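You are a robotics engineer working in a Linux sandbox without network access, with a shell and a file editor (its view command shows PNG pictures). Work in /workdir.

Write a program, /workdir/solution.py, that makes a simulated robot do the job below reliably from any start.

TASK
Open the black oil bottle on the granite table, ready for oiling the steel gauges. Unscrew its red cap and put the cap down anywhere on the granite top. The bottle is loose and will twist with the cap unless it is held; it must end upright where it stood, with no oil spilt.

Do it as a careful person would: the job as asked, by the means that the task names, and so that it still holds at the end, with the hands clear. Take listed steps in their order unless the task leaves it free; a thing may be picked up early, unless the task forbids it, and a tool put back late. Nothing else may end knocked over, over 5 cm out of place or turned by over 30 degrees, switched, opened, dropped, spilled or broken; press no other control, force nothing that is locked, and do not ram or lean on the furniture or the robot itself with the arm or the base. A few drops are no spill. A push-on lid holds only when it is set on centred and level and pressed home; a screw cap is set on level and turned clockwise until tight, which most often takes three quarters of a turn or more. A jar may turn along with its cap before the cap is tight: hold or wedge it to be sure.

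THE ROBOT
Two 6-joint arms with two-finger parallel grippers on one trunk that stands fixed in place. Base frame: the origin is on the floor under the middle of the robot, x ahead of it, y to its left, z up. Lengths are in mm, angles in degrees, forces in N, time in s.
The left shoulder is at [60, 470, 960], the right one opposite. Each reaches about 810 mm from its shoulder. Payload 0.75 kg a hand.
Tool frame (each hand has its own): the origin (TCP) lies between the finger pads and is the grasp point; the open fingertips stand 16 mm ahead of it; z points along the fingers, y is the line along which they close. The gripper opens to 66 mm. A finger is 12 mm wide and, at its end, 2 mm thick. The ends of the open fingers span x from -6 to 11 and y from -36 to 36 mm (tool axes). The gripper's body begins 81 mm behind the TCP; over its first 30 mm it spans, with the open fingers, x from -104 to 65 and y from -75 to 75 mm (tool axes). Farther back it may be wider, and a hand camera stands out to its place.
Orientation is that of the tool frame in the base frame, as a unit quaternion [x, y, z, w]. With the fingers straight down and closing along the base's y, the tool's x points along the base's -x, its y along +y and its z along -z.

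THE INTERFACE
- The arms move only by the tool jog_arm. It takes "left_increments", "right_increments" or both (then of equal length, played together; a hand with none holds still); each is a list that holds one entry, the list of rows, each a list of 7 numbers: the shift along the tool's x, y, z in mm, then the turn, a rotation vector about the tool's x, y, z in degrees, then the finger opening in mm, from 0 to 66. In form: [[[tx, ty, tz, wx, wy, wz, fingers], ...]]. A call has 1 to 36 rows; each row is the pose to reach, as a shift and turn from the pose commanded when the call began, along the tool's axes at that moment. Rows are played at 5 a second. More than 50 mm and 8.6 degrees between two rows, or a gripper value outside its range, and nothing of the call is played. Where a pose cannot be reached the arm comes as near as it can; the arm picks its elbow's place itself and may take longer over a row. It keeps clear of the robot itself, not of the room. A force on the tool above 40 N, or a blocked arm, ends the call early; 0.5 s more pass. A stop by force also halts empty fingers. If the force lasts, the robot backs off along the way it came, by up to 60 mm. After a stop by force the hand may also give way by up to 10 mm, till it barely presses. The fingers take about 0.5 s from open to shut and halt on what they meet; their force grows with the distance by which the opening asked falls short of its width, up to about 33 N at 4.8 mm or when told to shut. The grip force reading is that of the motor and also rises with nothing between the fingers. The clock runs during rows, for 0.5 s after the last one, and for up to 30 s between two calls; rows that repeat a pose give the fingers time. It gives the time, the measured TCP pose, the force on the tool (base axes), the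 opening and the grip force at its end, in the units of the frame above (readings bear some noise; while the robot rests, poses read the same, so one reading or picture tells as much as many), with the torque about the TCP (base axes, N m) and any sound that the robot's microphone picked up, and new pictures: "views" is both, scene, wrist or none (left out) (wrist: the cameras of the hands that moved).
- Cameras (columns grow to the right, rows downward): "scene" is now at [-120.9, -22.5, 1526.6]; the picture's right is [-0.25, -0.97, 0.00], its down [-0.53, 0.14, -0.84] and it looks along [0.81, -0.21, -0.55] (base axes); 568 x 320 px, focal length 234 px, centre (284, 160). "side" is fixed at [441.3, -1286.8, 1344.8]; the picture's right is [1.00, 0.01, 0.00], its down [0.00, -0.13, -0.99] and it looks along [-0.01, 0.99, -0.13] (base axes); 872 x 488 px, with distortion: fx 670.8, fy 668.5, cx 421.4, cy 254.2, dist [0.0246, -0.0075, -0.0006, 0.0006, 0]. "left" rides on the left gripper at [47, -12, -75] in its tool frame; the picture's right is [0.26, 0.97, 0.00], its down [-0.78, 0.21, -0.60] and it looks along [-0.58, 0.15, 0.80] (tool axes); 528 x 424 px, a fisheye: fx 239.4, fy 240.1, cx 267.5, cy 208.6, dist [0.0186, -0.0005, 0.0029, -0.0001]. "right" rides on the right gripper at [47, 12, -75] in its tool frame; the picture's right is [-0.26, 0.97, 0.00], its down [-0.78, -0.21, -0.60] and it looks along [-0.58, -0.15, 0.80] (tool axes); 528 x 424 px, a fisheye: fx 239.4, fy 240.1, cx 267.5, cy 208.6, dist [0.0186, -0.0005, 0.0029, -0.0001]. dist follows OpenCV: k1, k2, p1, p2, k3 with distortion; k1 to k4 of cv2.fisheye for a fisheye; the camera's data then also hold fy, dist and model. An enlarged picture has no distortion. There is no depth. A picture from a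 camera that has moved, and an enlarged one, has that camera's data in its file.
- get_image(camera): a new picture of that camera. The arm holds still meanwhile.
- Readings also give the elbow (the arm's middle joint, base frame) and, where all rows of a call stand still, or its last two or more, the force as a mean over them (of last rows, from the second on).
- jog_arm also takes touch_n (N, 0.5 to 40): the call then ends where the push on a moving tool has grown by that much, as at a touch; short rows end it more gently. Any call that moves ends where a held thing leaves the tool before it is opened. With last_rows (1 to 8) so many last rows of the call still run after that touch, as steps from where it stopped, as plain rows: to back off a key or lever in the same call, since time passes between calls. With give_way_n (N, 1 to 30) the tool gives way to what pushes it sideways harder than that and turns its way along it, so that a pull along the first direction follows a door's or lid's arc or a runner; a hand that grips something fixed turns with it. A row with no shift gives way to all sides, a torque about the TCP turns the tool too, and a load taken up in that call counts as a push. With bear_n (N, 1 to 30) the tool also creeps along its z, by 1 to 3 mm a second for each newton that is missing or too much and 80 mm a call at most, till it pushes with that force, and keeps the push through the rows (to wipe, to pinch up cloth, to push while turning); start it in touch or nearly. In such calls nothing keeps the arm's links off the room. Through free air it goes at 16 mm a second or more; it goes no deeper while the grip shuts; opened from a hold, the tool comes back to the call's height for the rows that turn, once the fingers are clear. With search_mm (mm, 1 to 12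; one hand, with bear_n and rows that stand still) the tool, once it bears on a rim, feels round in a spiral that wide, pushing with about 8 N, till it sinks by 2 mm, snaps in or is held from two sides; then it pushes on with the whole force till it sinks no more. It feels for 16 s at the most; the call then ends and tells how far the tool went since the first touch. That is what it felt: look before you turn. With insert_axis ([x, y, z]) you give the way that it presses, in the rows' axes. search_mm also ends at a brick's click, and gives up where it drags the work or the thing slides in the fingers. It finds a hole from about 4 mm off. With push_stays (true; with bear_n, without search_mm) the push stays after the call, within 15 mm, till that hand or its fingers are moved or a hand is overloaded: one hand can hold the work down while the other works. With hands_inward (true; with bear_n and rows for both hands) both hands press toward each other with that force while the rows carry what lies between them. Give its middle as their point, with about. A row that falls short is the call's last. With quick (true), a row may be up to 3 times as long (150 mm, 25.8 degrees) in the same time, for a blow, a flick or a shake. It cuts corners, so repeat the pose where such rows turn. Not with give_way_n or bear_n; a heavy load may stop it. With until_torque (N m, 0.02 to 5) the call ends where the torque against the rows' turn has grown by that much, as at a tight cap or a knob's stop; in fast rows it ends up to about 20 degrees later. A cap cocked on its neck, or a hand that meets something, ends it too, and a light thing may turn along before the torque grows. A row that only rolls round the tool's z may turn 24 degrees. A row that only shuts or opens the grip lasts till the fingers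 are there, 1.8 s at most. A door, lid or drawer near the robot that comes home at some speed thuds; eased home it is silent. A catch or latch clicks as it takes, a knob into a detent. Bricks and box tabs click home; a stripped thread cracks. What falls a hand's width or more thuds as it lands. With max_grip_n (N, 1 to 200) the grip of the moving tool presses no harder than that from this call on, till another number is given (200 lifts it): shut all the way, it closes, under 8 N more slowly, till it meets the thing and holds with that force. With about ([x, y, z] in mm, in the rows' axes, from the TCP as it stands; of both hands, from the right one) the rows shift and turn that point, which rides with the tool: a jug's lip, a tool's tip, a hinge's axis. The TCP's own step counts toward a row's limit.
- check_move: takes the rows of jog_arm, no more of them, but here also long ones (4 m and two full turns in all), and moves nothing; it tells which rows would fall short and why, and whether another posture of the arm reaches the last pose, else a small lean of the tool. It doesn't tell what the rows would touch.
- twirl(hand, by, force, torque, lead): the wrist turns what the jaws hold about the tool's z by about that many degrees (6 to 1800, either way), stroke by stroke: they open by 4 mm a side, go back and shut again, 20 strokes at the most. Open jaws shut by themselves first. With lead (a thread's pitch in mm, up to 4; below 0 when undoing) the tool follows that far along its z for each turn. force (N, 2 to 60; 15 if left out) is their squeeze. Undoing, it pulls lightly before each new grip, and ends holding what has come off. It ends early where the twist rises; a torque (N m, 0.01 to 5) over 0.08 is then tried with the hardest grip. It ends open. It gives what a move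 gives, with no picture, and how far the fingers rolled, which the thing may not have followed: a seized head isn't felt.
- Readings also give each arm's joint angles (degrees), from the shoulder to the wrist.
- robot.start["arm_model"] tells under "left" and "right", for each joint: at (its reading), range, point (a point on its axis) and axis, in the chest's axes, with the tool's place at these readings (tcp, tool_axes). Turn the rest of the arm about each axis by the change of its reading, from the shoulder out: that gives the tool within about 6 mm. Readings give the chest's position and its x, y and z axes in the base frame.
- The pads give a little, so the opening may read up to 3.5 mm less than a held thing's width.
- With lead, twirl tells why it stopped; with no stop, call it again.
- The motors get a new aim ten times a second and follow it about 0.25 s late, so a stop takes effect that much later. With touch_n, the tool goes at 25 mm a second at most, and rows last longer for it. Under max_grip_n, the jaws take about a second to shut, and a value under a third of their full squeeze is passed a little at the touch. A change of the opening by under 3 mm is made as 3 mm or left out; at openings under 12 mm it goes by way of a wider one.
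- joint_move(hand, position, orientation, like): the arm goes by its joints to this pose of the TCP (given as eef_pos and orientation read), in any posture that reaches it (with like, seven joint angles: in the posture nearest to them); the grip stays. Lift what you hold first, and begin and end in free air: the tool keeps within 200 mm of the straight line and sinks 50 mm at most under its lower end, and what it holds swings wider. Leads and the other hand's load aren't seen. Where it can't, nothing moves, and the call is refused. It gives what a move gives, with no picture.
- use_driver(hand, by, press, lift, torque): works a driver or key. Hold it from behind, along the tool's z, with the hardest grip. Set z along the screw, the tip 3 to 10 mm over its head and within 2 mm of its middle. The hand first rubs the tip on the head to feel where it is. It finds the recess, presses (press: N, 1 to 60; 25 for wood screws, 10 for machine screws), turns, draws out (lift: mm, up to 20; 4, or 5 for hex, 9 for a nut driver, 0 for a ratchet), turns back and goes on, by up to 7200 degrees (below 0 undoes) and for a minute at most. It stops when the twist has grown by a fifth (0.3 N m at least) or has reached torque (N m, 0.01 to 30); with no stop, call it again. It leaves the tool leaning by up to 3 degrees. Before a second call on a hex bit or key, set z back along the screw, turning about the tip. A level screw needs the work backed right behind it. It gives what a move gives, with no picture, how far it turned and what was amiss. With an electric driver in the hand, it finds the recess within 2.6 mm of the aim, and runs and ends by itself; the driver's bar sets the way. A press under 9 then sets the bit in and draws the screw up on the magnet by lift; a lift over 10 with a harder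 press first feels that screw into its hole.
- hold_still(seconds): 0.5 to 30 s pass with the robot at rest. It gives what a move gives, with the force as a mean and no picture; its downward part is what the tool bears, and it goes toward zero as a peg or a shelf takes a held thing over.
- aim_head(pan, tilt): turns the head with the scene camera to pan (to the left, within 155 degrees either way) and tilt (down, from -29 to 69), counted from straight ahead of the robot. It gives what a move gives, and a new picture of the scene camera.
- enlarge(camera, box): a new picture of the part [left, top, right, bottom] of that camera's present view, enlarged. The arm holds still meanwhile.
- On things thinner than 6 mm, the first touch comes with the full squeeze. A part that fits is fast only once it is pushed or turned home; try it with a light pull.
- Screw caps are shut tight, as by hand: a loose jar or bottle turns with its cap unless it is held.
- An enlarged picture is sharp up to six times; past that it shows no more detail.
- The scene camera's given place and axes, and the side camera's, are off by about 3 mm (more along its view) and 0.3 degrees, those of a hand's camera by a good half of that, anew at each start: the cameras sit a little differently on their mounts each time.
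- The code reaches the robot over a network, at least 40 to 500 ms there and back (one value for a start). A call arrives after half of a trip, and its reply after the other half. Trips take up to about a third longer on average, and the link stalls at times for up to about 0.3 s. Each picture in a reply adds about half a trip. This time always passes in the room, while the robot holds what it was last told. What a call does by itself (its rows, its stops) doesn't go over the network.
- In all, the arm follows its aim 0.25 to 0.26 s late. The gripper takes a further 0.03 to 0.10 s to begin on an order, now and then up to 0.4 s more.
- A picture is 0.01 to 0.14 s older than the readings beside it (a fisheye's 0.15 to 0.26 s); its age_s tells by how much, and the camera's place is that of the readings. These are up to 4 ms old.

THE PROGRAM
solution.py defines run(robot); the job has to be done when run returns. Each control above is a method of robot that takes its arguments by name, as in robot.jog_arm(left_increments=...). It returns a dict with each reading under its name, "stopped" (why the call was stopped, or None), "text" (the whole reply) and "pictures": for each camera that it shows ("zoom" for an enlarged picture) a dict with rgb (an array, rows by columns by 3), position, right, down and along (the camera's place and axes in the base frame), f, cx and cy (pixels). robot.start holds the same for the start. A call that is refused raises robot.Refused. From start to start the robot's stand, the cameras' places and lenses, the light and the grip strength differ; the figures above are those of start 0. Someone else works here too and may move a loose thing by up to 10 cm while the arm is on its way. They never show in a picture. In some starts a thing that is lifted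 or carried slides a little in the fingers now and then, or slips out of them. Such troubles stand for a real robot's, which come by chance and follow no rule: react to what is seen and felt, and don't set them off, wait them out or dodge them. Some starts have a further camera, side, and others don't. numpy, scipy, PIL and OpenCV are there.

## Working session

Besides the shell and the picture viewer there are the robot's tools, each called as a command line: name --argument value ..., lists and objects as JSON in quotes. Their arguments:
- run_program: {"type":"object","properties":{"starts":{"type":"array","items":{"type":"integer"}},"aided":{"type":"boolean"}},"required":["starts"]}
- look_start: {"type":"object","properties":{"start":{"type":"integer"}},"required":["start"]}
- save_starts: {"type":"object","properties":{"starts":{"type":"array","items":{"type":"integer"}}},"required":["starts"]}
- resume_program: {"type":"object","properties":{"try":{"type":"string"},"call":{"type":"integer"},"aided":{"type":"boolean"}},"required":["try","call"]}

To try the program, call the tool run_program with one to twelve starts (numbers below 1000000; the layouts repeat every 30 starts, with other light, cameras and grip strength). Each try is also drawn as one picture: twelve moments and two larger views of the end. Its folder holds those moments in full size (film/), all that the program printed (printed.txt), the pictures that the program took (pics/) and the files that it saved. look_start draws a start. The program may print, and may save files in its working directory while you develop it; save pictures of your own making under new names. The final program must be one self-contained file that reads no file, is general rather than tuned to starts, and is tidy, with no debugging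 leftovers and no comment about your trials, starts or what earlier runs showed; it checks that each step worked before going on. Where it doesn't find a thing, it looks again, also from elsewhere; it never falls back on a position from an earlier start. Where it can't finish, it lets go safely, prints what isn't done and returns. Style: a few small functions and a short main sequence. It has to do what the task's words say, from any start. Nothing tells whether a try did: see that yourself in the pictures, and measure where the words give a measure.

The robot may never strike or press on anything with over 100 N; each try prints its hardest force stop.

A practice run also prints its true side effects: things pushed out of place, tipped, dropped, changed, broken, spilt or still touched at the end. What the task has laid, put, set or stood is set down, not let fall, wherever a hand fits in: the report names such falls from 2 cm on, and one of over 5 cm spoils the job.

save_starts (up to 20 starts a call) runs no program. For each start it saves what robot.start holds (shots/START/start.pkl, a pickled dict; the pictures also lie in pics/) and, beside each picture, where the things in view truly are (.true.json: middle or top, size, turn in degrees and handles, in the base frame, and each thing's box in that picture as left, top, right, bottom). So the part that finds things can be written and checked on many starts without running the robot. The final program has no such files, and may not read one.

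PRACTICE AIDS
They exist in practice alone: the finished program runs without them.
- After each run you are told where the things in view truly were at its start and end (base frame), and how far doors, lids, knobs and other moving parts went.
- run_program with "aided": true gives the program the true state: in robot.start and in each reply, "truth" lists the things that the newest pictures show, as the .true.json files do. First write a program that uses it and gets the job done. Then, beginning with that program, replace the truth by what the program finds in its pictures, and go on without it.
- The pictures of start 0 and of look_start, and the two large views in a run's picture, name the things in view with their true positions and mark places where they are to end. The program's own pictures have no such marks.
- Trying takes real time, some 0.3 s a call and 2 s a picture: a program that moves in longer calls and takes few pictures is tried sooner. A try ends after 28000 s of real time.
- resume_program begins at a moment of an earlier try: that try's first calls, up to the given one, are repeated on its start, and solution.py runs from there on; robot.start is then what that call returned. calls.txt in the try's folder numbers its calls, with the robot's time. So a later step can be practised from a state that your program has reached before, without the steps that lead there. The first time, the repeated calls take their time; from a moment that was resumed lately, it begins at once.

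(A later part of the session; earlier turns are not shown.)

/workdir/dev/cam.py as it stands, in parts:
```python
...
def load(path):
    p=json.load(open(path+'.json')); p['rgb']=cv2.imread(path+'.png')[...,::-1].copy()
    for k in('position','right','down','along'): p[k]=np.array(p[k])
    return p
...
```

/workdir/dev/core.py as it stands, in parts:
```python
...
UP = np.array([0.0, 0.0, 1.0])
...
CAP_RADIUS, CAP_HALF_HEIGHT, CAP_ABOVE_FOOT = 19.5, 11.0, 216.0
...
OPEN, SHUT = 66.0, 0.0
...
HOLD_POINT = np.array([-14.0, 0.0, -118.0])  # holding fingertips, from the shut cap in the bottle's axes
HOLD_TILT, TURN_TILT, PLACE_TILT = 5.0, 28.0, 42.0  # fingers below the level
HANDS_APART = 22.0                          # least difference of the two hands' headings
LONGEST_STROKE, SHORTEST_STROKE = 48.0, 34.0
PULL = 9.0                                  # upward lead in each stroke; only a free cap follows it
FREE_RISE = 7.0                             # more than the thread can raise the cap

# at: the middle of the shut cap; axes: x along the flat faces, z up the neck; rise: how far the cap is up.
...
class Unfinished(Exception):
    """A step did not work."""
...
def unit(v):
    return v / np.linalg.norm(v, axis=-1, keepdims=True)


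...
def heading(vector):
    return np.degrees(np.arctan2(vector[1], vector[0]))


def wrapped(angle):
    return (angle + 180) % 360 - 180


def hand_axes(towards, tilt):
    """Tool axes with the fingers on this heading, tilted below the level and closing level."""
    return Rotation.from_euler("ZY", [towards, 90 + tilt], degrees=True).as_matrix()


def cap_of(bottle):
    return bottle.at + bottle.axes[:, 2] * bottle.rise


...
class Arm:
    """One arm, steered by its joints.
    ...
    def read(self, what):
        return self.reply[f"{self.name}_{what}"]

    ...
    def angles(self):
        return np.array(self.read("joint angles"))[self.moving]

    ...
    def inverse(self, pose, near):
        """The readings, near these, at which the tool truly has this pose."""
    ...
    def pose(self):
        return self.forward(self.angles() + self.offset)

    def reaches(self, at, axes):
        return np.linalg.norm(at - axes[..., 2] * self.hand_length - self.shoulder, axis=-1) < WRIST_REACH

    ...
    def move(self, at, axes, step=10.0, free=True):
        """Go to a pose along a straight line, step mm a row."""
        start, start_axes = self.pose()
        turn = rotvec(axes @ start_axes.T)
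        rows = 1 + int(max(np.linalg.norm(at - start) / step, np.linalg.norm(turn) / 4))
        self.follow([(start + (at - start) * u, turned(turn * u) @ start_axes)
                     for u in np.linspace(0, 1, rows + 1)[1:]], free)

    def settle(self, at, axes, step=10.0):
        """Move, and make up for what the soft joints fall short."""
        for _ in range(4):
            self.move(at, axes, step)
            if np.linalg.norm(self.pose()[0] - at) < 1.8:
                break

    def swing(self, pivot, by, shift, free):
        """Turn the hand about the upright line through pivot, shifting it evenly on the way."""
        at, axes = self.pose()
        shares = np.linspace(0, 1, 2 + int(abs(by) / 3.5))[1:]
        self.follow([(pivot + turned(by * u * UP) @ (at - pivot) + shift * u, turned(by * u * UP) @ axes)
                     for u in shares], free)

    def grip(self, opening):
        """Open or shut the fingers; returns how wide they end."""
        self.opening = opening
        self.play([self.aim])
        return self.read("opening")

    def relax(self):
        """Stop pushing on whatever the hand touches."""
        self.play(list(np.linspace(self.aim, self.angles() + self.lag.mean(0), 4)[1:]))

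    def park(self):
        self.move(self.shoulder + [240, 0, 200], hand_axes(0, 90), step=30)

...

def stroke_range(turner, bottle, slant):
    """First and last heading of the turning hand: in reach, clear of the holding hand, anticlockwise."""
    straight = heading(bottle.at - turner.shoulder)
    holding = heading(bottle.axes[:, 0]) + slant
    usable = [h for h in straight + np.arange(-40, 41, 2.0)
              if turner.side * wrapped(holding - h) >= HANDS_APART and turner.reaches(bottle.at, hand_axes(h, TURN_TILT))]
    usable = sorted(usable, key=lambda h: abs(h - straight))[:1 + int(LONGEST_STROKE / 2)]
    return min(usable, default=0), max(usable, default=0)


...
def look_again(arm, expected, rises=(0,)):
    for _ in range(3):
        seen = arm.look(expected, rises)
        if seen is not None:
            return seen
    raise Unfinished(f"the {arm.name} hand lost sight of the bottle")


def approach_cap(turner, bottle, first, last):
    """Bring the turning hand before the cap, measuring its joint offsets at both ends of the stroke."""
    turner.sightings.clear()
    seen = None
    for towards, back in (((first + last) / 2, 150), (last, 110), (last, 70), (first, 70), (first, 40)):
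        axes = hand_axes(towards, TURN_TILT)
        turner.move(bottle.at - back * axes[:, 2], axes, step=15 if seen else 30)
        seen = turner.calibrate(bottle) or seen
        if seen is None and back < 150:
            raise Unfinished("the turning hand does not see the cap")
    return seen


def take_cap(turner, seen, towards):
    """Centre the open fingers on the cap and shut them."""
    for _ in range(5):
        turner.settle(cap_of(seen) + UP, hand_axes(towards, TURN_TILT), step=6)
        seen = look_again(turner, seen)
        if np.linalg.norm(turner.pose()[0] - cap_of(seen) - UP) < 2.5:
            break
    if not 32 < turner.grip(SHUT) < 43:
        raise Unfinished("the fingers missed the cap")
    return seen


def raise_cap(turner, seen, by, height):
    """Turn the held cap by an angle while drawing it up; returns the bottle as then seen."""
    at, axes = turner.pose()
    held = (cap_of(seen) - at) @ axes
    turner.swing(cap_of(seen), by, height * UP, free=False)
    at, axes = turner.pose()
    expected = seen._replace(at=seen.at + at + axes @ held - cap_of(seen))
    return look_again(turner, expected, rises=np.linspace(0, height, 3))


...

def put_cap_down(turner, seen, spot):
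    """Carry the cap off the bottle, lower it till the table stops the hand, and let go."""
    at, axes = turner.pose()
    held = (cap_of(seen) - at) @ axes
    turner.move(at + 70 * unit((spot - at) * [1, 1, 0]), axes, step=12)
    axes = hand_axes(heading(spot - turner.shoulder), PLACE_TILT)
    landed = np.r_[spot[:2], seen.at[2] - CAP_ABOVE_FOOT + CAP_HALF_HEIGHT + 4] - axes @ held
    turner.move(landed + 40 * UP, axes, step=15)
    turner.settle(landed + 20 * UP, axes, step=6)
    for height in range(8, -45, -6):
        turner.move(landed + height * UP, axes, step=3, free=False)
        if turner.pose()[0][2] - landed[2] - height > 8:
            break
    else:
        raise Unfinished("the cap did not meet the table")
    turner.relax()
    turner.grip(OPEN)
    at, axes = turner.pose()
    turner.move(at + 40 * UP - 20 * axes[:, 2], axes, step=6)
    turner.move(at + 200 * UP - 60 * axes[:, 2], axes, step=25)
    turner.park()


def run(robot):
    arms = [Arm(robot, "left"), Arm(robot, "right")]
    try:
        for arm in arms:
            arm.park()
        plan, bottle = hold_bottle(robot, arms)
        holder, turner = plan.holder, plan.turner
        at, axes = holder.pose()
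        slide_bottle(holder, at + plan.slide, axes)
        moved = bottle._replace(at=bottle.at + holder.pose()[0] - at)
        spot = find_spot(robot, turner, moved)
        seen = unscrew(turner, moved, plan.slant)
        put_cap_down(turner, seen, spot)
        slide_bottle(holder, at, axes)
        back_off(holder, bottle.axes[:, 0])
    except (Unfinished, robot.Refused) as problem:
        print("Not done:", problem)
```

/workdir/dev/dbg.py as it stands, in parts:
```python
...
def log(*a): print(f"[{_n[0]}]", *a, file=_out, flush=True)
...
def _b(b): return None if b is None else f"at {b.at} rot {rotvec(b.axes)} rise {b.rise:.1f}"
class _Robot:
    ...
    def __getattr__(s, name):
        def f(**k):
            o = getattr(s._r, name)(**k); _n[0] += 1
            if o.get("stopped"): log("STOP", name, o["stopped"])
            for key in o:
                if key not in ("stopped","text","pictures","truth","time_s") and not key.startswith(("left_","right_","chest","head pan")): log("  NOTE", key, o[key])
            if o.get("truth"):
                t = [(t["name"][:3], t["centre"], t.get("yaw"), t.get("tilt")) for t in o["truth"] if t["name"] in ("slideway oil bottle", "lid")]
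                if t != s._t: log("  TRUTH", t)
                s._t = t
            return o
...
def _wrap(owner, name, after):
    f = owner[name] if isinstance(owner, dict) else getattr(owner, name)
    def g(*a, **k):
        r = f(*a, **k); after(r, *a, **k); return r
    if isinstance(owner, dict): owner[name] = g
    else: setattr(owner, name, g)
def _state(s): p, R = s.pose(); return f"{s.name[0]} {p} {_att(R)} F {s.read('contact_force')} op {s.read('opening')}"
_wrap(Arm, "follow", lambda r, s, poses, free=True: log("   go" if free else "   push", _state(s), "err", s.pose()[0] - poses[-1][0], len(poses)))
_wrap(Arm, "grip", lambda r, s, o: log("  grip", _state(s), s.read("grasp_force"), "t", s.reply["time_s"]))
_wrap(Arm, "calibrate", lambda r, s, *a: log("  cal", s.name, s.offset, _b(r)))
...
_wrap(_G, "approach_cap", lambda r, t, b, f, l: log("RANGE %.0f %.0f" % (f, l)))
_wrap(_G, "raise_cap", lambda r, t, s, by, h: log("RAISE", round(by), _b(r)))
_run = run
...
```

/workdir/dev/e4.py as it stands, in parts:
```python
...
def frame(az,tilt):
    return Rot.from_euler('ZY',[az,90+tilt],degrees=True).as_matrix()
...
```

View /workdir/runs/007_start0/film.png

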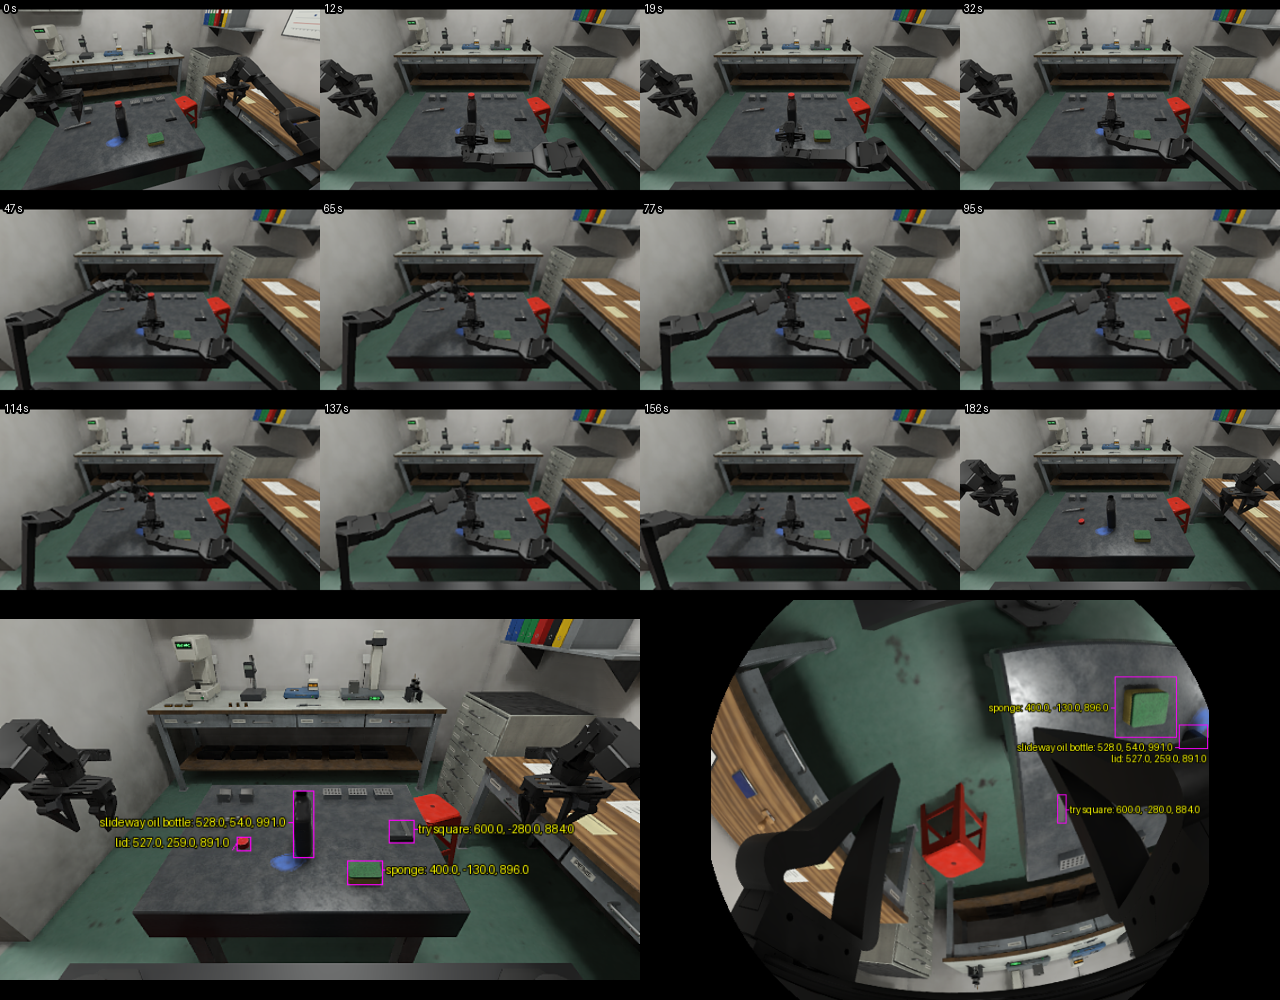

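```bash
cd /workdir/runs/007_start2; wc -l calls.txt; sed -n 112,130p calls.txt | cut -c1-700; grep -n "RANGE\|PLAN\|FOUND\|SPOT\|cal " dbg.txt | cut -c1-200; cat printed.txt | tail -5
```

```text
129 calls.txt
112 162.5 s jog_arm
113 163.6 s jog_arm
114 163.8 s get_image
115 166.3 s jog_arm
116 169.9 s jog_arm
117 170.1 s get_image
118 172.0 s jog_arm
119 172.2 s get_image
120 174.0 s jog_arm
121 174.2 s get_image
122 176.1 s jog_arm
123 176.3 s get_image
124 178.2 s jog_arm
125 178.4 s get_image
126 180.4 s jog_arm
127 180.7 s get_image
128 181.7 s get_image
129 182.7 s get_image
8:[4] FOUND at [ 580.8    2.3 1098.5] rot [0.  0.  0.1] rise 0.0
9:[4] PLAN hold right 0.0 [0. 0. 0.]
16:[7]   cal right [-2.6 -0.5  0.8  2.   0.6  2.8] at [ 580.8    2.4 1098.5] rot [-0.1  0.1 -1. ] rise -0.0
28:[13]   cal right [-2.8 -1.3  1.   2.7 -0.1  1.9] at [ 579.3    2.3 1097.3] rot [-0.  -0.6  0.6] rise -0.1
40:[19]   cal right [-2.7 -1.3  0.7  3.1 -0.   1.5] at [ 580.3    1.9 1097.9] rot [-0.1 -0.3  1.1] rise -0.0
61:[29] SPOT [580.9 214.  883. ]
67:[31]   cal left [-0.4 -0.1 -0.5  0.5  1.9  2.8] at [ 580.9    2.1 1098.9] rot [-0.3 -0.2 -2.7] rise 0.1
72:[33]   cal left [-0.4  0.  -0.6  0.6  1.8  2.6] at [ 580.7    3.2 1098.4] rot [-0.7 -1.1 -2. ] rise 0.1
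77:[35]   cal left [-0.3  0.  -0.7  0.6  2.   2.5] at [ 581.7    2.7 1098. ] rot [-0.7 -1.  -1.6] rise 0.1
82:[37]   cal left [-0.5 -0.3 -0.1  0.7  1.3  2.5] at [ 580.3    0.3 1098. ] rot [-0.9 -0.6 -0.6] rise 0.2
87:[39]   cal left [-0.5 -0.4  0.1  0.7  1.2  2.6] at [ 580.5    0.6 1098.5] rot [-0.4 -0.3 -1. ] rise 0.2
88:[39] RANGE -64 -22
Not done: the left hand lost sight of the bottle
```

```bash
cd /workdir/dev; ls; cat kin.py | head -60; python -c "
import pickle
s=pickle.load(open('/workdir/shots/2/start.pkl','rb'))
print(s.keys()); 
for k,v in s['arm_model']['left'].items(): print(k,v)
print(s['text'][:3000])
"
```

```text
a1.py
cam.py
core.py
dbg.py
e1.py
e2.py
e3.py
e4.py
kin.py
lib0.py
mont.py
t1.py
t2.py
t3.py
t4.py
t5.py
vis.py
import numpy as np, pickle
from scipy.spatial.transform import Rotation as Rot
from scipy.optimize import least_squares
def fk(m,q):
    R=np.eye(3); t=np.zeros(3); pts=[]
    for a0,p,ax,a in zip(m['at'],m['point'],m['axis'],q):
        p=np.array(p); pts.append(R@p+t+[0,0,960])
        r=Rot.from_rotvec(np.radians(a-a0)*np.array(ax)).as_matrix()
        t=t+R@(p-r@p); R=R@r
    return R@np.array(m['tcp'])+t+[0,0,960], R@np.array(m['tool_axes']).T, pts
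def frame(az,tilt):
    a,t=np.radians([az,tilt]); z=np.array([np.cos(t)*np.cos(a),np.cos(t)*np.sin(a),-np.sin(t)]); y=np.array([-np.sin(a),np.cos(a),0])
    return np.c_[np.cross(y,z),y,z]
def ik(m,p,R,q0):
    idx=[0,1,3,4,5,6]; rg=np.array(m['range'])[idx]
    def f(x):
        q=np.zeros(7); q[idx]=x; P,Q,_=fk(m,q)
        return np.r_[P-p,200*Rot.from_matrix(R.T@Q).as_rotvec()]
    r=least_squares(f,np.clip(np.array(q0,float)[idx],rg[:,0]+.1,rg[:,1]-.1),bounds=(rg[:,0],rg[:,1]))
    q=np.zeros(7); q[idx]=r.x
    return q,np.linalg.norm(r.fun)
if __name__=='__main__':
    np.set_printoptions(precision=0,suppress=True,linewidth=150)
    M=pickle.load(open('../shots/2/start.pkl','rb'))['arm_model']
    print(M['left']['axis'],M['left']['at'])
    for b in [(530,50),(580,50),(580,0)]:
        print(b,'top-down',ik(M['left'],np.array([*b,1095]),frame(-40,90),[40,20,0,40,0,100,0]))
        print(' hold R',ik(M['right'],np.array([b[0]-35,b[1],970]),frame(0,5),[50,40,0,60,-70,60,70]))
        print(' hold L',ik(M['left'],np.array([b[0]-35,b[1],970]),frame(0,5),[50,40,0,60,70,60,-70]))
        for t in (0,15,30):
            q=[40,20,0,60,-60,40,60]
            for az in (-90,-80,-70,-60,-50,-40,-30,-20):
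                q,e=ik(M['left'],np.array([*b,1095]),frame(az,t),q); print('  ',t,az,q,round(e,1))
dict_keys(['stopped', 'text', 'time_s', 'left_eef_pos', 'left_orientation', 'left_contact_force', 'left_wrist_torque', 'left_opening', 'left_grasp_force', 'left_joint angles', 'left_elbow', 'right_eef_pos', 'right_orientation', 'right_contact_force', 'right_wrist_torque', 'right_opening', 'right_grasp_force', 'right_joint angles', 'right_elbow', 'chest position', 'chest axes', 'head pan, tilt', 'pictures', 'arm_model'])
at [-0.07, -19.19, 0.0, 90.76, -0.06, 108.9, -0.16]
range [[-175.0, 175.0], [-104.0, 70.0], [0.0, 0.0], [2.0, 178.0], [-175.0, 175.0], [-105.0, 126.0], [-175.0, 175.0]]
point [[60.0, 470.0, -48.0], [60.0, 470.0, 0.0], [60.0, 470.0, 0.0], [17.6, 469.9, 302.9], [207.4, 470.2, 366.2], [302.2, 470.3, 397.8], [301.4, 470.4, 293.0]]
axis [[0.0, 0.0, -1.0], [-0.0012, 1.0, 0.0], [0.0, 0.0, 0.0], [-0.0012, 1.0, 0.0], [-0.9487, -0.0011, -0.3162], [-0.0016, 1.0, 0.001], [0.0081, -0.001, 1.0]]
slides [False, False, False, False, False, False, False]
tcp [300.7, 470.5, 198.0]
tool_axes [[-1.0, 0.0004, 0.0073], [0.0004, 1.0, 0.001], [-0.0073, 0.001, -1.0]]
time_s: 0.0
left_eef_pos: [300.6, 470.5, 1158.0]
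left_orientation: [0.0, 1.0, 0.001, -0.004]
left_contact_force: [0.1, -0.1, 1.0]
left_wrist_torque: [0.03, 0.02, -0.05]
left_opening: 66.1
left_grasp_force: 0.1
left_joint angles: [-0.1, -19.2, 0.0, 90.8, -0.1, 108.9, -0.2]
left_elbow: [17.9, 470.2, 1263.0]
right_eef_pos: [300.5, -470.1, 1158.4]
right_orientation: [-0.001, 1.0, -0.001, -0.004]
right_contact_force: [0.0, 0.3, 0.1]
right_wrist_torque: [0.0, -0.04, -0.01]
right_opening: 66.1
right_grasp_force: 0.1
right_joint angles: [0.0, -19.2, 0.0, 90.7, -0.1, 108.9, -0.2]
right_elbow: [16.9, -470.0, 1263.0]
chest position: [-0.1, 0.0, 959.9]
chest axes: [[1.0, 0.0, 0.0], [0.0, 1.0, 0.0], [0.0, 0.0, 1.0]]
head pan, tilt: [12.2, 42.5]
```

```bash
cd /workdir/dev; cat > t6.py <<'E'
import pickle, numpy as np, core as C
np.set_printoptions(precision=1, suppress=True, linewidth=200)
class R: start=pickle.load(open('../shots/2/start.pkl','rb'))
a=C.Arm(R,'left')
q=np.array([40,30,40,-60,40,60.])
for h in (-64,-44,-23):
  for z in (1095,1105,1115,1125,1135,1150,1170):
    p=np.array([580,0,z]); ax=C.hand_axes(h,29)
    try: q=a.inverse((p,ax),q); print(h,z,q,np.linalg.norm(p-ax[:,2]*a.hand_length-a.shoulder).round(1))
    except Exception as e: print(h,z,e)
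print(a.hand_length, [np.linalg.norm(a.points[i]-a.points[j]) for i,j in ((1,2),(2,4))])
E
python t6.py
```

```text
-64 1095 [  35.2   42.6   37.6 -145.2  -47.7  140. ] 590.3
-64 1105 [  35.2   43.7   33.6 -146.8  -50.2  142.3] 594.3
-64 1115 [  35.2   45.    29.1 -148.1  -52.8  144.4] 598.4
-64 1125 [  35.2   47.2   22.9 -149.6  -56.2  147. ] 602.7
-64 1135 [  35.2   51.6   12.5 -151.4  -61.3  150.5] 607.1
-64 1150 the left arm cannot reach [ 580    0 1150]
-64 1170 the left arm cannot reach [ 580    0 1170]
-44 1095 [  41.5   36.9   47.7 -176.   -34.6  175.5] 575.2
-44 1105 [  41.5   37.3   45.2 -176.3  -36.7  175.8] 579.3
-44 1115 [  41.5   37.8   42.3 -176.5  -39.   176. ] 583.6
-44 1125 [  41.5   38.5   39.1 -176.7  -41.5  176.2] 588.0
-44 1135 [  41.5   39.5   35.3 -176.8  -44.3  176.5] 592.5
-44 1150 [  41.5   42.    27.8 -177.1  -49.3  176.8] 599.5
-44 1170 [  41.5   48.3   11.9 -177.4  -58.3  177.4] 609.3
-23 1095 [  48.2   41.3   39.8 -211.7  -45.1  216.4] 586.7
-23 1105 [  48.2   41.9   36.8 -210.6  -47.1  214.7] 590.7
-23 1115 [  48.2   43.    33.  -209.3  -49.5  212.9] 594.9
-23 1125 [  48.2   44.5   28.1 -208.   -52.4  210.8] 599.2
-23 1135 [  48.2   47.1   21.  -206.6  -56.3  208.3] 603.7
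-23 1150 [  48.1   50.7   11.6 -205.   -60.9  205.2] 610.6
-23 1170 the left arm cannot reach [ 580    0 1170]
199.80573064854767 [np.float64(305.8532000813462), np.float64(300.00554994866343)]
```

```bash
cd /workdir/dev; cat > t6.py <<'E'
import pickle, numpy as np, core as C
np.set_printoptions(precision=0, suppress=True, linewidth=200)
class R: start=pickle.load(open('../shots/2/start.pkl','rb'))
a=C.Arm(R,'left')
for D in (520,560,600,630,668,701,720):
  for t in sorted({25,28,round(np.interp(D,[630,700],[42,25])),50}):
    out=[]
    q=np.array([40,30,60,0,40,0.])
    for dh in (0,12,24):
      p=a.shoulder*[1,1,0]+[D*np.cos(.73),-D*np.sin(.73),1096]; ax=C.hand_axes(-41.8+dh,t)
      try: q=a.inverse((p,ax),q); out.append(f"{q[1:]} {np.linalg.norm(p-ax[:,2]*a.hand_length-a.shoulder):.0f}")
      except Exception as e: out.append('x')
    print(D,t,' | '.join(out))
E
python t6.py
```

```text
520 25 [ -2. 107.  -0.   9.   0.] 404 | [ -1. 106. -57.  20.  63.] 409 | [  2. 102. -67.  35.  80.] 424
520 28 [ -1. 105.  -0.  14.   0.] 413 | [ -0. 104. -46.  22.  52.] 418 | [  3. 100. -60.  36.  72.] 432
520 42 [ 3. 93. -0. 37.  0.] 459 | [  3.  92. -19.  40.  26.] 463 | [  6.  88. -33.  48.  47.] 473
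520 50 [ 6. 84. -0. 50. -0.] 487 | [  7.  83. -13.  52.  20.] 490 | [  9.  80. -23.  57.  38.] 499
560 25 [ 5. 98. -0. 11.  0.] 438 | [  7.  97. -52.  20.  58.] 443 | [ 10.  93. -64.  35.  75.] 458
560 28 [ 6. 96. -0. 16.  0.] 447 | [  7.  95. -42.  23.  48.] 452 | [ 10.  91. -57.  36.  68.] 466
560 42 [10. 83. -0. 39.  0.] 492 | [ 11.  81. -18.  42.  25.] 496 | [ 14.  78. -31.  50.  44.] 507
560 50 [14. 73. -0. 53. -0.] 519 | [ 15.  72. -12.  55.  19.] 523 | [ 17.  69. -22.  60.  36.] 531
600 25 [13. 88. -0. 14.  0.] 473 | [ 14.  87. -46.  22.  51.] 478 | [ 17.  82. -59.  36.  70.] 493
600 28 [13. 86. -0. 19.  0.] 482 | [ 14.  84. -37.  25.  43.] 487 | [ 18.  80. -52.  38.  63.] 501
600 42 [18. 71. -0. 43.  0.] 526 | [ 19.  69. -17.  46.  22.] 530 | [ 22.  65. -29.  53.  41.] 540
600 50 [23. 59. -0. 57. -0.] 553 | [ 24.  58. -11.  59.  18.] 556 | [ 27.  53. -21.  65.  33.] 565
630 25 [19. 80. -0. 17.  0.] 500 | [ 20.  78. -41.  23.  46.] 505 | [ 23.  73. -55.  37.  65.] 520
630 28 [19. 77. -0. 22.  0.] 509 | [ 20.  75. -33.  27.  38.] 513 | [ 24.  70. -49.  39.  58.] 527
630 42 [25. 60. -0. 47. -0.] 552 | [ 26.  58. -15.  49.  21.] 556 | [ 30.  53. -27.  57.  37.] 566
630 50 [32. 46. -0. 63. -0.] 579 | [ 33.  43. -11.  65.  16.] 582 | [ 37.  37. -20.  71.  30.] 591
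668 25 [27. 67. -0. 21.  0.] 535 | [ 28.  65. -34.  27.  38.] 539 | [ 32.  59. -49.  40.  57.] 554
668 28 [28. 64. -0. 26.  0.] 543 | [ 29.  62. -28.  31.  32.] 547 | [ 33.  55. -43.  43.  51.] 561
668 33 [30. 57. -0. 36.  0.] 557 | [ 31.  55. -21.  40.  25.] 562 | [ 35.  48. -35.  50.  43.] 574
668 50 [50. 13. -0. 76. -0.] 612 | x | x
701 25 [35. 54. -0. 27.  0.] 565 | [ 36.  51. -28.  32.  32.] 570 | [ 41.  42. -43.  44.  49.] 584
701 28 [36. 49. -0. 32.  0.] 573 | [ 38.  46. -24.  37.  27.] 577 | [ 43.  37. -38.  49.  43.] 591
701 50 x | x | x
720 25 [41. 43. -0. 31.  0.] 582 | [ 43.  40. -25.  36.  27.] 587 | [ 50.  25. -38.  50.  41.] 601
720 28 [43. 37. -0. 38.  0.] 590 | [ 45.  33. -21.  43.  23.] 595 | [ 56.  12. -33.  58.  35.] 609
720 50 x | x | x
```

```bash
cd /workdir/dev; cp core.py core_v1.py; python - <<'E'
s=open('core.py').read()
s=s.replace('''HOLD_TILT, TURN_TILT, PLACE_TILT = 5.0, 28.0, 42.0  # fingers below the level''','''HOLD_TILT, FLAT_TILT, STEEP_TILT = 5.0, 25.0, 42.0  # fingers below the level''')
s=s.replace('''PULL = 9.0                                  # upward lead in each stroke; only a free cap follows it
FREE_RISE = 7.0                             # more than the thread can raise the cap
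''','''PULL = 12.0                                 # upward lead in each stroke; only a free cap follows it
THREAD_RISE, FREE_RISE, CLEAR_RISE = 6.0, 13.0, 38.0  # the cap at the thread's end, surely past it, over the neck
''')
s=s.replace('PLACE_TILT','STEEP_TILT')
s=s.replace('''def stroke_range(turner''','''def turn_axes(turner, bottle, towards):
    """The turning hand's axes: steeper for a nearer cap, which keeps both elbow and wrist bent."""
    distance = np.linalg.norm((bottle.at - turner.shoulder)[:2])
    return hand_axes(towards, np.interp(distance, [630, 700], [STEEP_TILT, FLAT_TILT]))


def stroke_range(turner''')
s=s.replace('''              if turner.side * wrapped(holding - h) >= HANDS_APART and turner.reaches(bottle.at, hand_axes(h, TURN_TILT))]''','''              if turner.side * wrapped(holding - h) >= HANDS_APART
              and turner.reaches(bottle.at + PULL * UP, turn_axes(turner, bottle, h))]''')
s=s.replace('axes = hand_axes(towards, TURN_TILT)','axes = turn_axes(turner, bottle, towards)')
s=s.replace('hand_axes(towards, TURN_TILT), step=6','turn_axes(turner, seen, towards), step=6')
a=s.index('def raise_cap'); b=s.index('def run(robot)')
s=s[:a]+'''def pull_cap(turner, seen, by):
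    """Turn the held cap by an angle while drawing it up; returns the bottle as then seen."""
    at, axes = turner.pose()
    held = (cap_of(seen) - at) @ axes
    turner.swing(cap_of(seen), by, PULL * UP, free=False)
    at, axes = turner.pose()
    expected = seen._replace(at=seen.at + at + axes @ held - cap_of(seen))
    return look_again(turner, expected, rises=np.linspace(0, PULL, 3))


def unscrew(turner, bottle, slant):
    """Turn the cap stroke by stroke, pulling lightly, till it rises in the fingers."""
    first, last = stroke_range(turner, bottle, slant)
    seen = approach_cap(turner, bottle, first, last)
    for _ in range(25):
        seen = take_cap(turner, seen, first)
        seen = pull_cap(turner, seen, last - first)
        if seen.rise > THREAD_RISE:
            seen = pull_cap(turner, seen, 0)
            if seen.rise > FREE_RISE:
                return seen
        turner.relax()
        turner.grip(OPEN)
        turner.swing(cap_of(seen), first - last, cap_of(seen) + UP - turner.pose()[0], free=True)
    raise Unfinished("the cap did not come off")


def lift_cap_off(turner, seen):
    """Lift the free cap clear of the neck; returns where it is in the tool frame."""
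    at, axes = turner.pose()
    held = (cap_of(seen) - at) @ axes
    axes = turn_axes(turner, seen, heading(seen.at - turner.shoulder))
    clear = seen.at + CLEAR_RISE * UP - axes @ held
    turner.settle(clear, axes, step=4)
    if turner.pose()[0][2] < clear[2] - 9:
        raise Unfinished("the cap did not lift off the neck")
    return held


def set_down(arm):
    """Lower what the hand holds till something bears it, and open the fingers."""
    at, axes = arm.pose()
    for depth in range(12, 300, 6):
        arm.move(at - depth * UP, axes, step=3, free=False)
        if arm.pose()[0][2] - (at[2] - depth) > 9:
            break
    arm.relax()
    arm.grip(OPEN)


def put_cap_down(turner, held, spot):
    """Carry the cap to the spot, set it down and withdraw."""
    at, axes = turner.pose()
    turner.move(at + 70 * unit((spot - at) * [1, 1, 0]) + 5 * UP, axes, step=12)
    axes = hand_axes(heading(spot - turner.shoulder), STEEP_TILT)
    landed = spot + CAP_HALF_HEIGHT * UP - axes @ held
    turner.move(landed + 45 * UP, axes, step=15)
    turner.settle(landed + 24 * UP, axes, step=6)
    set_down(turner)
    at, axes = turner.pose()
    turner.move(at + 40 * UP - 20 * axes[:, 2], axes, step=6)
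    turner.move(at + 200 * UP - 60 * axes[:, 2], axes, step=25)
    turner.park()


'''+s[b:]
s=s.replace('''        put_cap_down(turner, seen, spot)
''','''        put_cap_down(turner, lift_cap_off(turner, seen), spot)
''')
open('core.py','w').write(s)
d=open('dbg.py').read()
d=d.replace('''_wrap(_G, "raise_cap", lambda r, t, s, by, h: log("RAISE", round(by), _b(r)))''','''_wrap(_G, "pull_cap", lambda r, t, s, by: log("RAISE", round(by), _b(r)))
_wrap(_G, "lift_cap_off", lambda r, *a: log("LIFTED", r))
_wrap(_G, "set_down", lambda r, *a: log("SETDOWN"))''')
d=d.replace('''("left_","right_","chest","head pan"))''','''("left_","right_","chest","head pan","left joints","right joints","taken"))''')
d=d.replace('''lambda r, s, o: log("  grip", _state(s), s.read("grasp_force"), "t", s.reply["time_s"]))''','''lambda r, s, o: log("  grip", _state(s), s.read("grasp_force"), "t", s.reply["time_s"], s.angles()))''')
open('dbg.py','w').write(d)
E
cat core.py dbg.py > ../solution.py; python -c "import ast;ast.parse(open('/workdir/solution.py').read())"; grep -n TURN_TILT core.py
```

```text
(no output)
```

run_program --starts '[2,3,4,5,8,9]' --aided true

```text
start 2: the program ran to its end; ended at 229 s after 148 calls; force stops 0; side effects: none; picture: runs/008_start2/film.png
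truly, at the start (base frame, mm): slideway oil bottle middle [580.0, 0.0, 991.0], turned 0.0 degrees; sponge middle [450.0, -180.0, 896.0]; try square middle [650.0, -330.0, 884.0], turned -90.0 degrees
truly, at the end (base frame, mm): slideway oil bottle middle [581.0, 1.0, 991.0], turned -1.0 degrees; sponge middle [450.0, -180.0, 896.0]; try square middle [650.0, -330.0, 884.0], turned -90.0 degrees

start 3: the program ran to its end; ended at 185 s after 112 calls; force stops 0; side effects: none; picture: runs/008_start3/film.png
truly, at the start (base frame, mm): slideway oil bottle middle [530.0, 50.0, 991.0], turned 0.0 degrees; lid middle [530.0, 50.0, 1095.0], turned 0.0 degrees; try square middle [600.0, -280.0, 884.0], turned -90.0 degrees; sponge middle [400.0, -130.0, 896.0]
truly, at the end (base frame, mm): slideway oil bottle middle [529.0, 52.0, 991.0], turned 1.0 degrees; lid middle [532.0, 255.0, 891.0], turned -72.0 degrees; try square middle [600.0, -280.0, 884.0], turned -90.0 degrees; sponge middle [400.0, -130.0, 896.0]

start 4: the program ran to its end; ended at 173 s after 105 calls; force stops 0; side effects: none; picture: runs/008_start4/film.png
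truly, at the start (base frame, mm): slideway oil bottle middle [580.0, 50.0, 991.0], turned 0.0 degrees; lid middle [580.0, 50.0, 1095.0], turned 0.0 degrees
truly, at the end (base frame, mm): slideway oil bottle middle [579.0, 54.0, 991.0], turned 1.0 degrees; lid middle [574.0, 269.0, 891.0], turned -92.0 degrees

start 5: the program ran to its end; ended at 199 s after 116 calls; force stops 0; side effects: none; picture: runs/008_start5/film.png
truly, at the start (base frame, mm): slideway oil bottle middle [580.0, 0.0, 991.0], turned 0.0 degrees; sponge middle [450.0, -180.0, 896.0]; try square middle [650.0, -330.0, 884.0], turned -90.0 degrees
truly, at the end (base frame, mm): slideway oil bottle middle [581.0, 3.0, 991.0], turned 0.0 degrees; sponge middle [450.0, -180.0, 896.0]; try square middle [650.0, -330.0, 884.0], turned -90.0 degrees

start 8: the program ran to its end; ended at 201 s after 140 calls; force stops 0; side effects: none; picture: runs/008_start8/film.png
truly, at the start (base frame, mm): slideway oil bottle middle [580.0, 0.0, 991.0], turned 0.0 degrees; sponge middle [450.0, -180.0, 896.0]; try square middle [650.0, -330.0, 884.0], turned -90.0 degrees
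truly, at the end (base frame, mm): slideway oil bottle middle [579.0, 3.0, 991.0], turned 0.0 degrees; sponge middle [450.0, -180.0, 896.0]; try square middle [650.0, -330.0, 884.0], turned -90.0 degrees

start 9: the program ran to its end; ended at 173 s after 110 calls; force stops 0; side effects: none; picture: runs/008_start9/film.png
truly, at the start (base frame, mm): slideway oil bottle middle [530.0, 50.0, 991.0], turned 0.0 degrees; try square middle [600.0, -280.0, 884.0], turned -90.0 degrees; sponge middle [400.0, -130.0, 896.0]
truly, at the end (base frame, mm): slideway oil bottle middle [530.0, 50.0, 991.0], turned 0.0 degrees; lid middle [538.0, 250.0, 891.0], turned -76.0 degrees; try square middle [600.0, -280.0, 884.0], turned -90.0 degrees; sponge middle [400.0, -130.0, 896.0]
```

```bash
cd /workdir/runs; for s in 2 3 4 5 8 9; do echo "== $s"; cat 008_start$s/printed.txt | tail -3; grep "RAISE\|STOP\|MOVED\|PLAN\|RANGE\|LIFTED\|NOTE" 008_start$s/dbg.txt | cut -c1-160; grep TRUTH 008_start$s/dbg.txt | tail -1; done
```

```text
== 2
[4]   NOTE 4.57 times; it has an f, cx and cy of its own 
[4] PLAN hold right 0.0 [0. 0. 0.]
[49] RANGE -66 -22
[55] RAISE 44 at [ 580.7    1.3 1096.4] rot [ 0.1 -0.4 -1.3] rise 3.5
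[66] RAISE 44 at [ 581.6    1.8 1097.8] rot [-0.1 -0.2 -0.4] rise 2.7
[86] RAISE 44 at [ 580.8    1.7 1095.9] rot [-0.1 -0.7  0. ] rise 5.0
[94] RAISE 44 at [ 581.8    1.9 1095. ] rot [-0.  -0.4  0.4] rise 6.6
[96] RAISE 0 at [ 581.4    0.7 1097.3] rot [-0.  -0.2 -0.7] rise 4.2
[106] RAISE 44 at [ 582.5    0.9 1098.7] rot [-0.2  0.3 -0.5] rise 3.9
[114] RAISE 44 at [ 582.8    0.4 1098.9] rot [ 0.1  0.3 -0.7] rise 4.3
[125] RAISE 44 at [ 584.5    1.4 1096.1] rot [ 0.3  0.3 -0. ] rise 13.1
[127] RAISE 0 at [ 584.    -0.2 1097.2] rot [ 0.7  0.5 -0.3] rise 18.2
[131] LIFTED [ 0.7  1.7 -0.4]
[148]   TRUTH [('sli', [581.0, 1.0, 991.0], -1.0, 0)]
== 3
[4]   NOTE 3.56 times; it has an f, cx and cy of its own 
[5]   NOTE 4.64 times; it has an f, cx and cy of its own 
[5] PLAN hold right 0.0 [0. 0. 0.]
[38] RANGE -70 -22
[43] RAISE 48 at [ 524.9   49.9 1104.6] rot [-0.  -0.5 -0.3] rise 2.8
[56] RAISE 48 at [ 523.8   49.8 1105.8] rot [-0.  -1.  -0.4] rise 2.4
[64] RAISE 48 at [ 523.4   51.9 1105.7] rot [-0.2 -1.2 -0.1] rise 2.7
[72] RAISE 48 at [ 522.9   52.2 1104.2] rot [-0.3 -0.8  0.4] rise 4.5
[80] RAISE 48 at [ 522.1   52.7 1105.3] rot [-0.3 -1.3  0.4] rise 4.1
[88] RAISE 48 at [ 522.5   54.3 1106. ] rot [ 0.1 -3.3  0.1] rise 16.0
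[90] RAISE 0 at [ 521.4   53.4 1105.5] rot [ 0.4 -3.2 -0.8] rise 28.6
[94] LIFTED [1.  0.9 2.6]
[109]   TRUTH [('sli', [529.0, 52.0, 991.0], 1.0, 0), ('lid', [532.0, 255.0, 891.0], -72.0, 0)]
== 4
[4]   NOTE 3.48 times; it has an f, cx and cy of its own 
[4] PLAN hold right 0.0 [0. 0. 0.]
[33] RANGE -67 -21
[38] RAISE 46 at [ 579.1   44.2 1100.6] rot [-0.2 -0.5  0. ] rise 3.7
[48] RAISE 46 at [ 578.4   44.7 1101.2] rot [-0.3 -0.6  0.3] rise 3.7
[56] RAISE 46 at [ 578.1   45.6 1099.2] rot [-0.5 -1.   1.3] rise 5.9
[64] RAISE 46 at [ 577.4   46.1 1101.3] rot [-0.2 -1.1  0.6] rise 4.8
[73] RAISE 46 at [ 578.3   45.8 1100.8] rot [-0.5 -0.9  1. ] rise 5.4
[81] RAISE 46 at [ 577.2   46.6 1100.3] rot [-0.6 -1.4  1.6] rise 15.9
[83] RAISE 0 at [ 577.    45.6 1104.3] rot [ 0.5 -3.  -0.1] rise 23.6
[87] LIFTED [ 1.3 -0.4  0.3]
[102]   TRUTH [('sli', [579.0, 54.0, 991.0], 1.0, 0), ('lid', [574.0, 269.0, 891.0], -92.0, 0)]
== 5
[4]   NOTE 4.64 times; it has an f, cx and cy of its own 
[4] PLAN hold right 0.0 [0. 0. 0.]
[34] RANGE -68 -22
[39] RAISE 46 at [ 577.8    2.1 1091.9] rot [-0.2  0.2 -0.3] rise 1.1
[52] RAISE 46 at [ 578.3    0.7 1090.9] rot [-0.1  0.5  0.8] rise 3.3
[61] RAISE 46 at [ 578.5    1.2 1089.2] rot [0.2 0.6 1.1] rise 5.3
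[69] RAISE 46 at [ 579.     2.5 1090.6] rot [0.2 1.9 1.6] rise 3.9
[77] RAISE 46 at [ 578.2    1.8 1092.3] rot [-0.1  1.   1.1] rise 3.7
[85] RAISE 46 at [ 578.2    2.5 1091.8] rot [ 0.2 -0.2  0.8] rise 4.2
[94] RAISE 46 at [ 580.     2.4 1091.8] rot [-0.   1.1  1.8] rise 14.1
[96] RAISE 0 at [ 579.1    1.8 1089.9] rot [0.8 0.9 1.9] rise 24.7
[98] LIFTED [0.4 1.2 1.2]
[116]   TRUTH [('sli', [581.0, 3.0, 991.0], 0.0, 0)]
== 8
[4]   NOTE 4.15 times; it has an f, cx and cy of its own 
[4] PLAN hold right 0.0 [0. 0. 0.]
[43] RANGE -66 -22
[51] RAISE 44 at [ 583.2   -1.3 1091.9] rot [ 0.1  0.4 -0.3] rise 1.1
[62] RAISE 44 at [ 583.2   -0.5 1091. ] rot [ 0.1  0.5 -0.1] rise 2.2
[73] RAISE 44 at [ 581.5   -0.1 1091.6] rot [0.1 0.2 0.6] rise 2.6
[82] RAISE 44 at [ 583.1   -0.6 1091.1] rot [0.3 0.5 0.3] rise 2.9
[92] RAISE 44 at [ 582.1   -0.3 1090.7] rot [0.3 0.6 0.3] rise 3.8
[103] RAISE 44 at [ 582.7    0.6 1092. ] rot [0.  1.  0.8] rise 3.7
[114] RAISE 44 at [ 579.5    1.8 1091.3] rot [-0.3  0.6  0.5] rise 18.0
[116] RAISE 0 at [ 578.2    1.6 1091.8] rot [ 0.   0.1 -0.5] rise 31.2
[120] LIFTED [ 2.8 -0.4  0.1]
[140]   TRUTH [('sli', [579.0, 3.0, 991.0], 0.0, 0)]
== 9
[4]   NOTE 4.16 times; it has an f, cx and cy of its own 
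[4] PLAN hold right 0.0 [0. 0. 0.]
[34] RANGE -70 -22
[40] RAISE 48 at [ 524.6   51.4 1094.6] rot [-0.6 -1.3 -0.4] rise 1.5
[52] RAISE 48 at [ 525.9   49.9 1094.7] rot [-0.3 -0.9 -0.3] rise 2.1
[61] RAISE 48 at [ 524.7   50.4 1093.6] rot [-0.1 -0.8  0.4] rise 4.1
[69] RAISE 48 at [ 525.    51.2 1093.4] rot [-0.1 -1.   0.1] rise 3.8
[77] RAISE 48 at [ 525.9   51.  1094.1] rot [-0.1 -1.1  0.1] rise 4.0
[85] RAISE 48 at [ 526.1   50.8 1094.6] rot [ 0.4 -2.8  0.2] rise 13.8
[87] RAISE 0 at [ 525.7   50.1 1094.5] rot [ 0.6 -3.7 -0.1] rise 22.1
[89] LIFTED [-1.6  1.2  3. ]
[107]   TRUTH [('sli', [530.0, 50.0, 991.0], 0.0, 0), ('lid', [538.0, 250.0, 891.0], -76.0, 0)]
```

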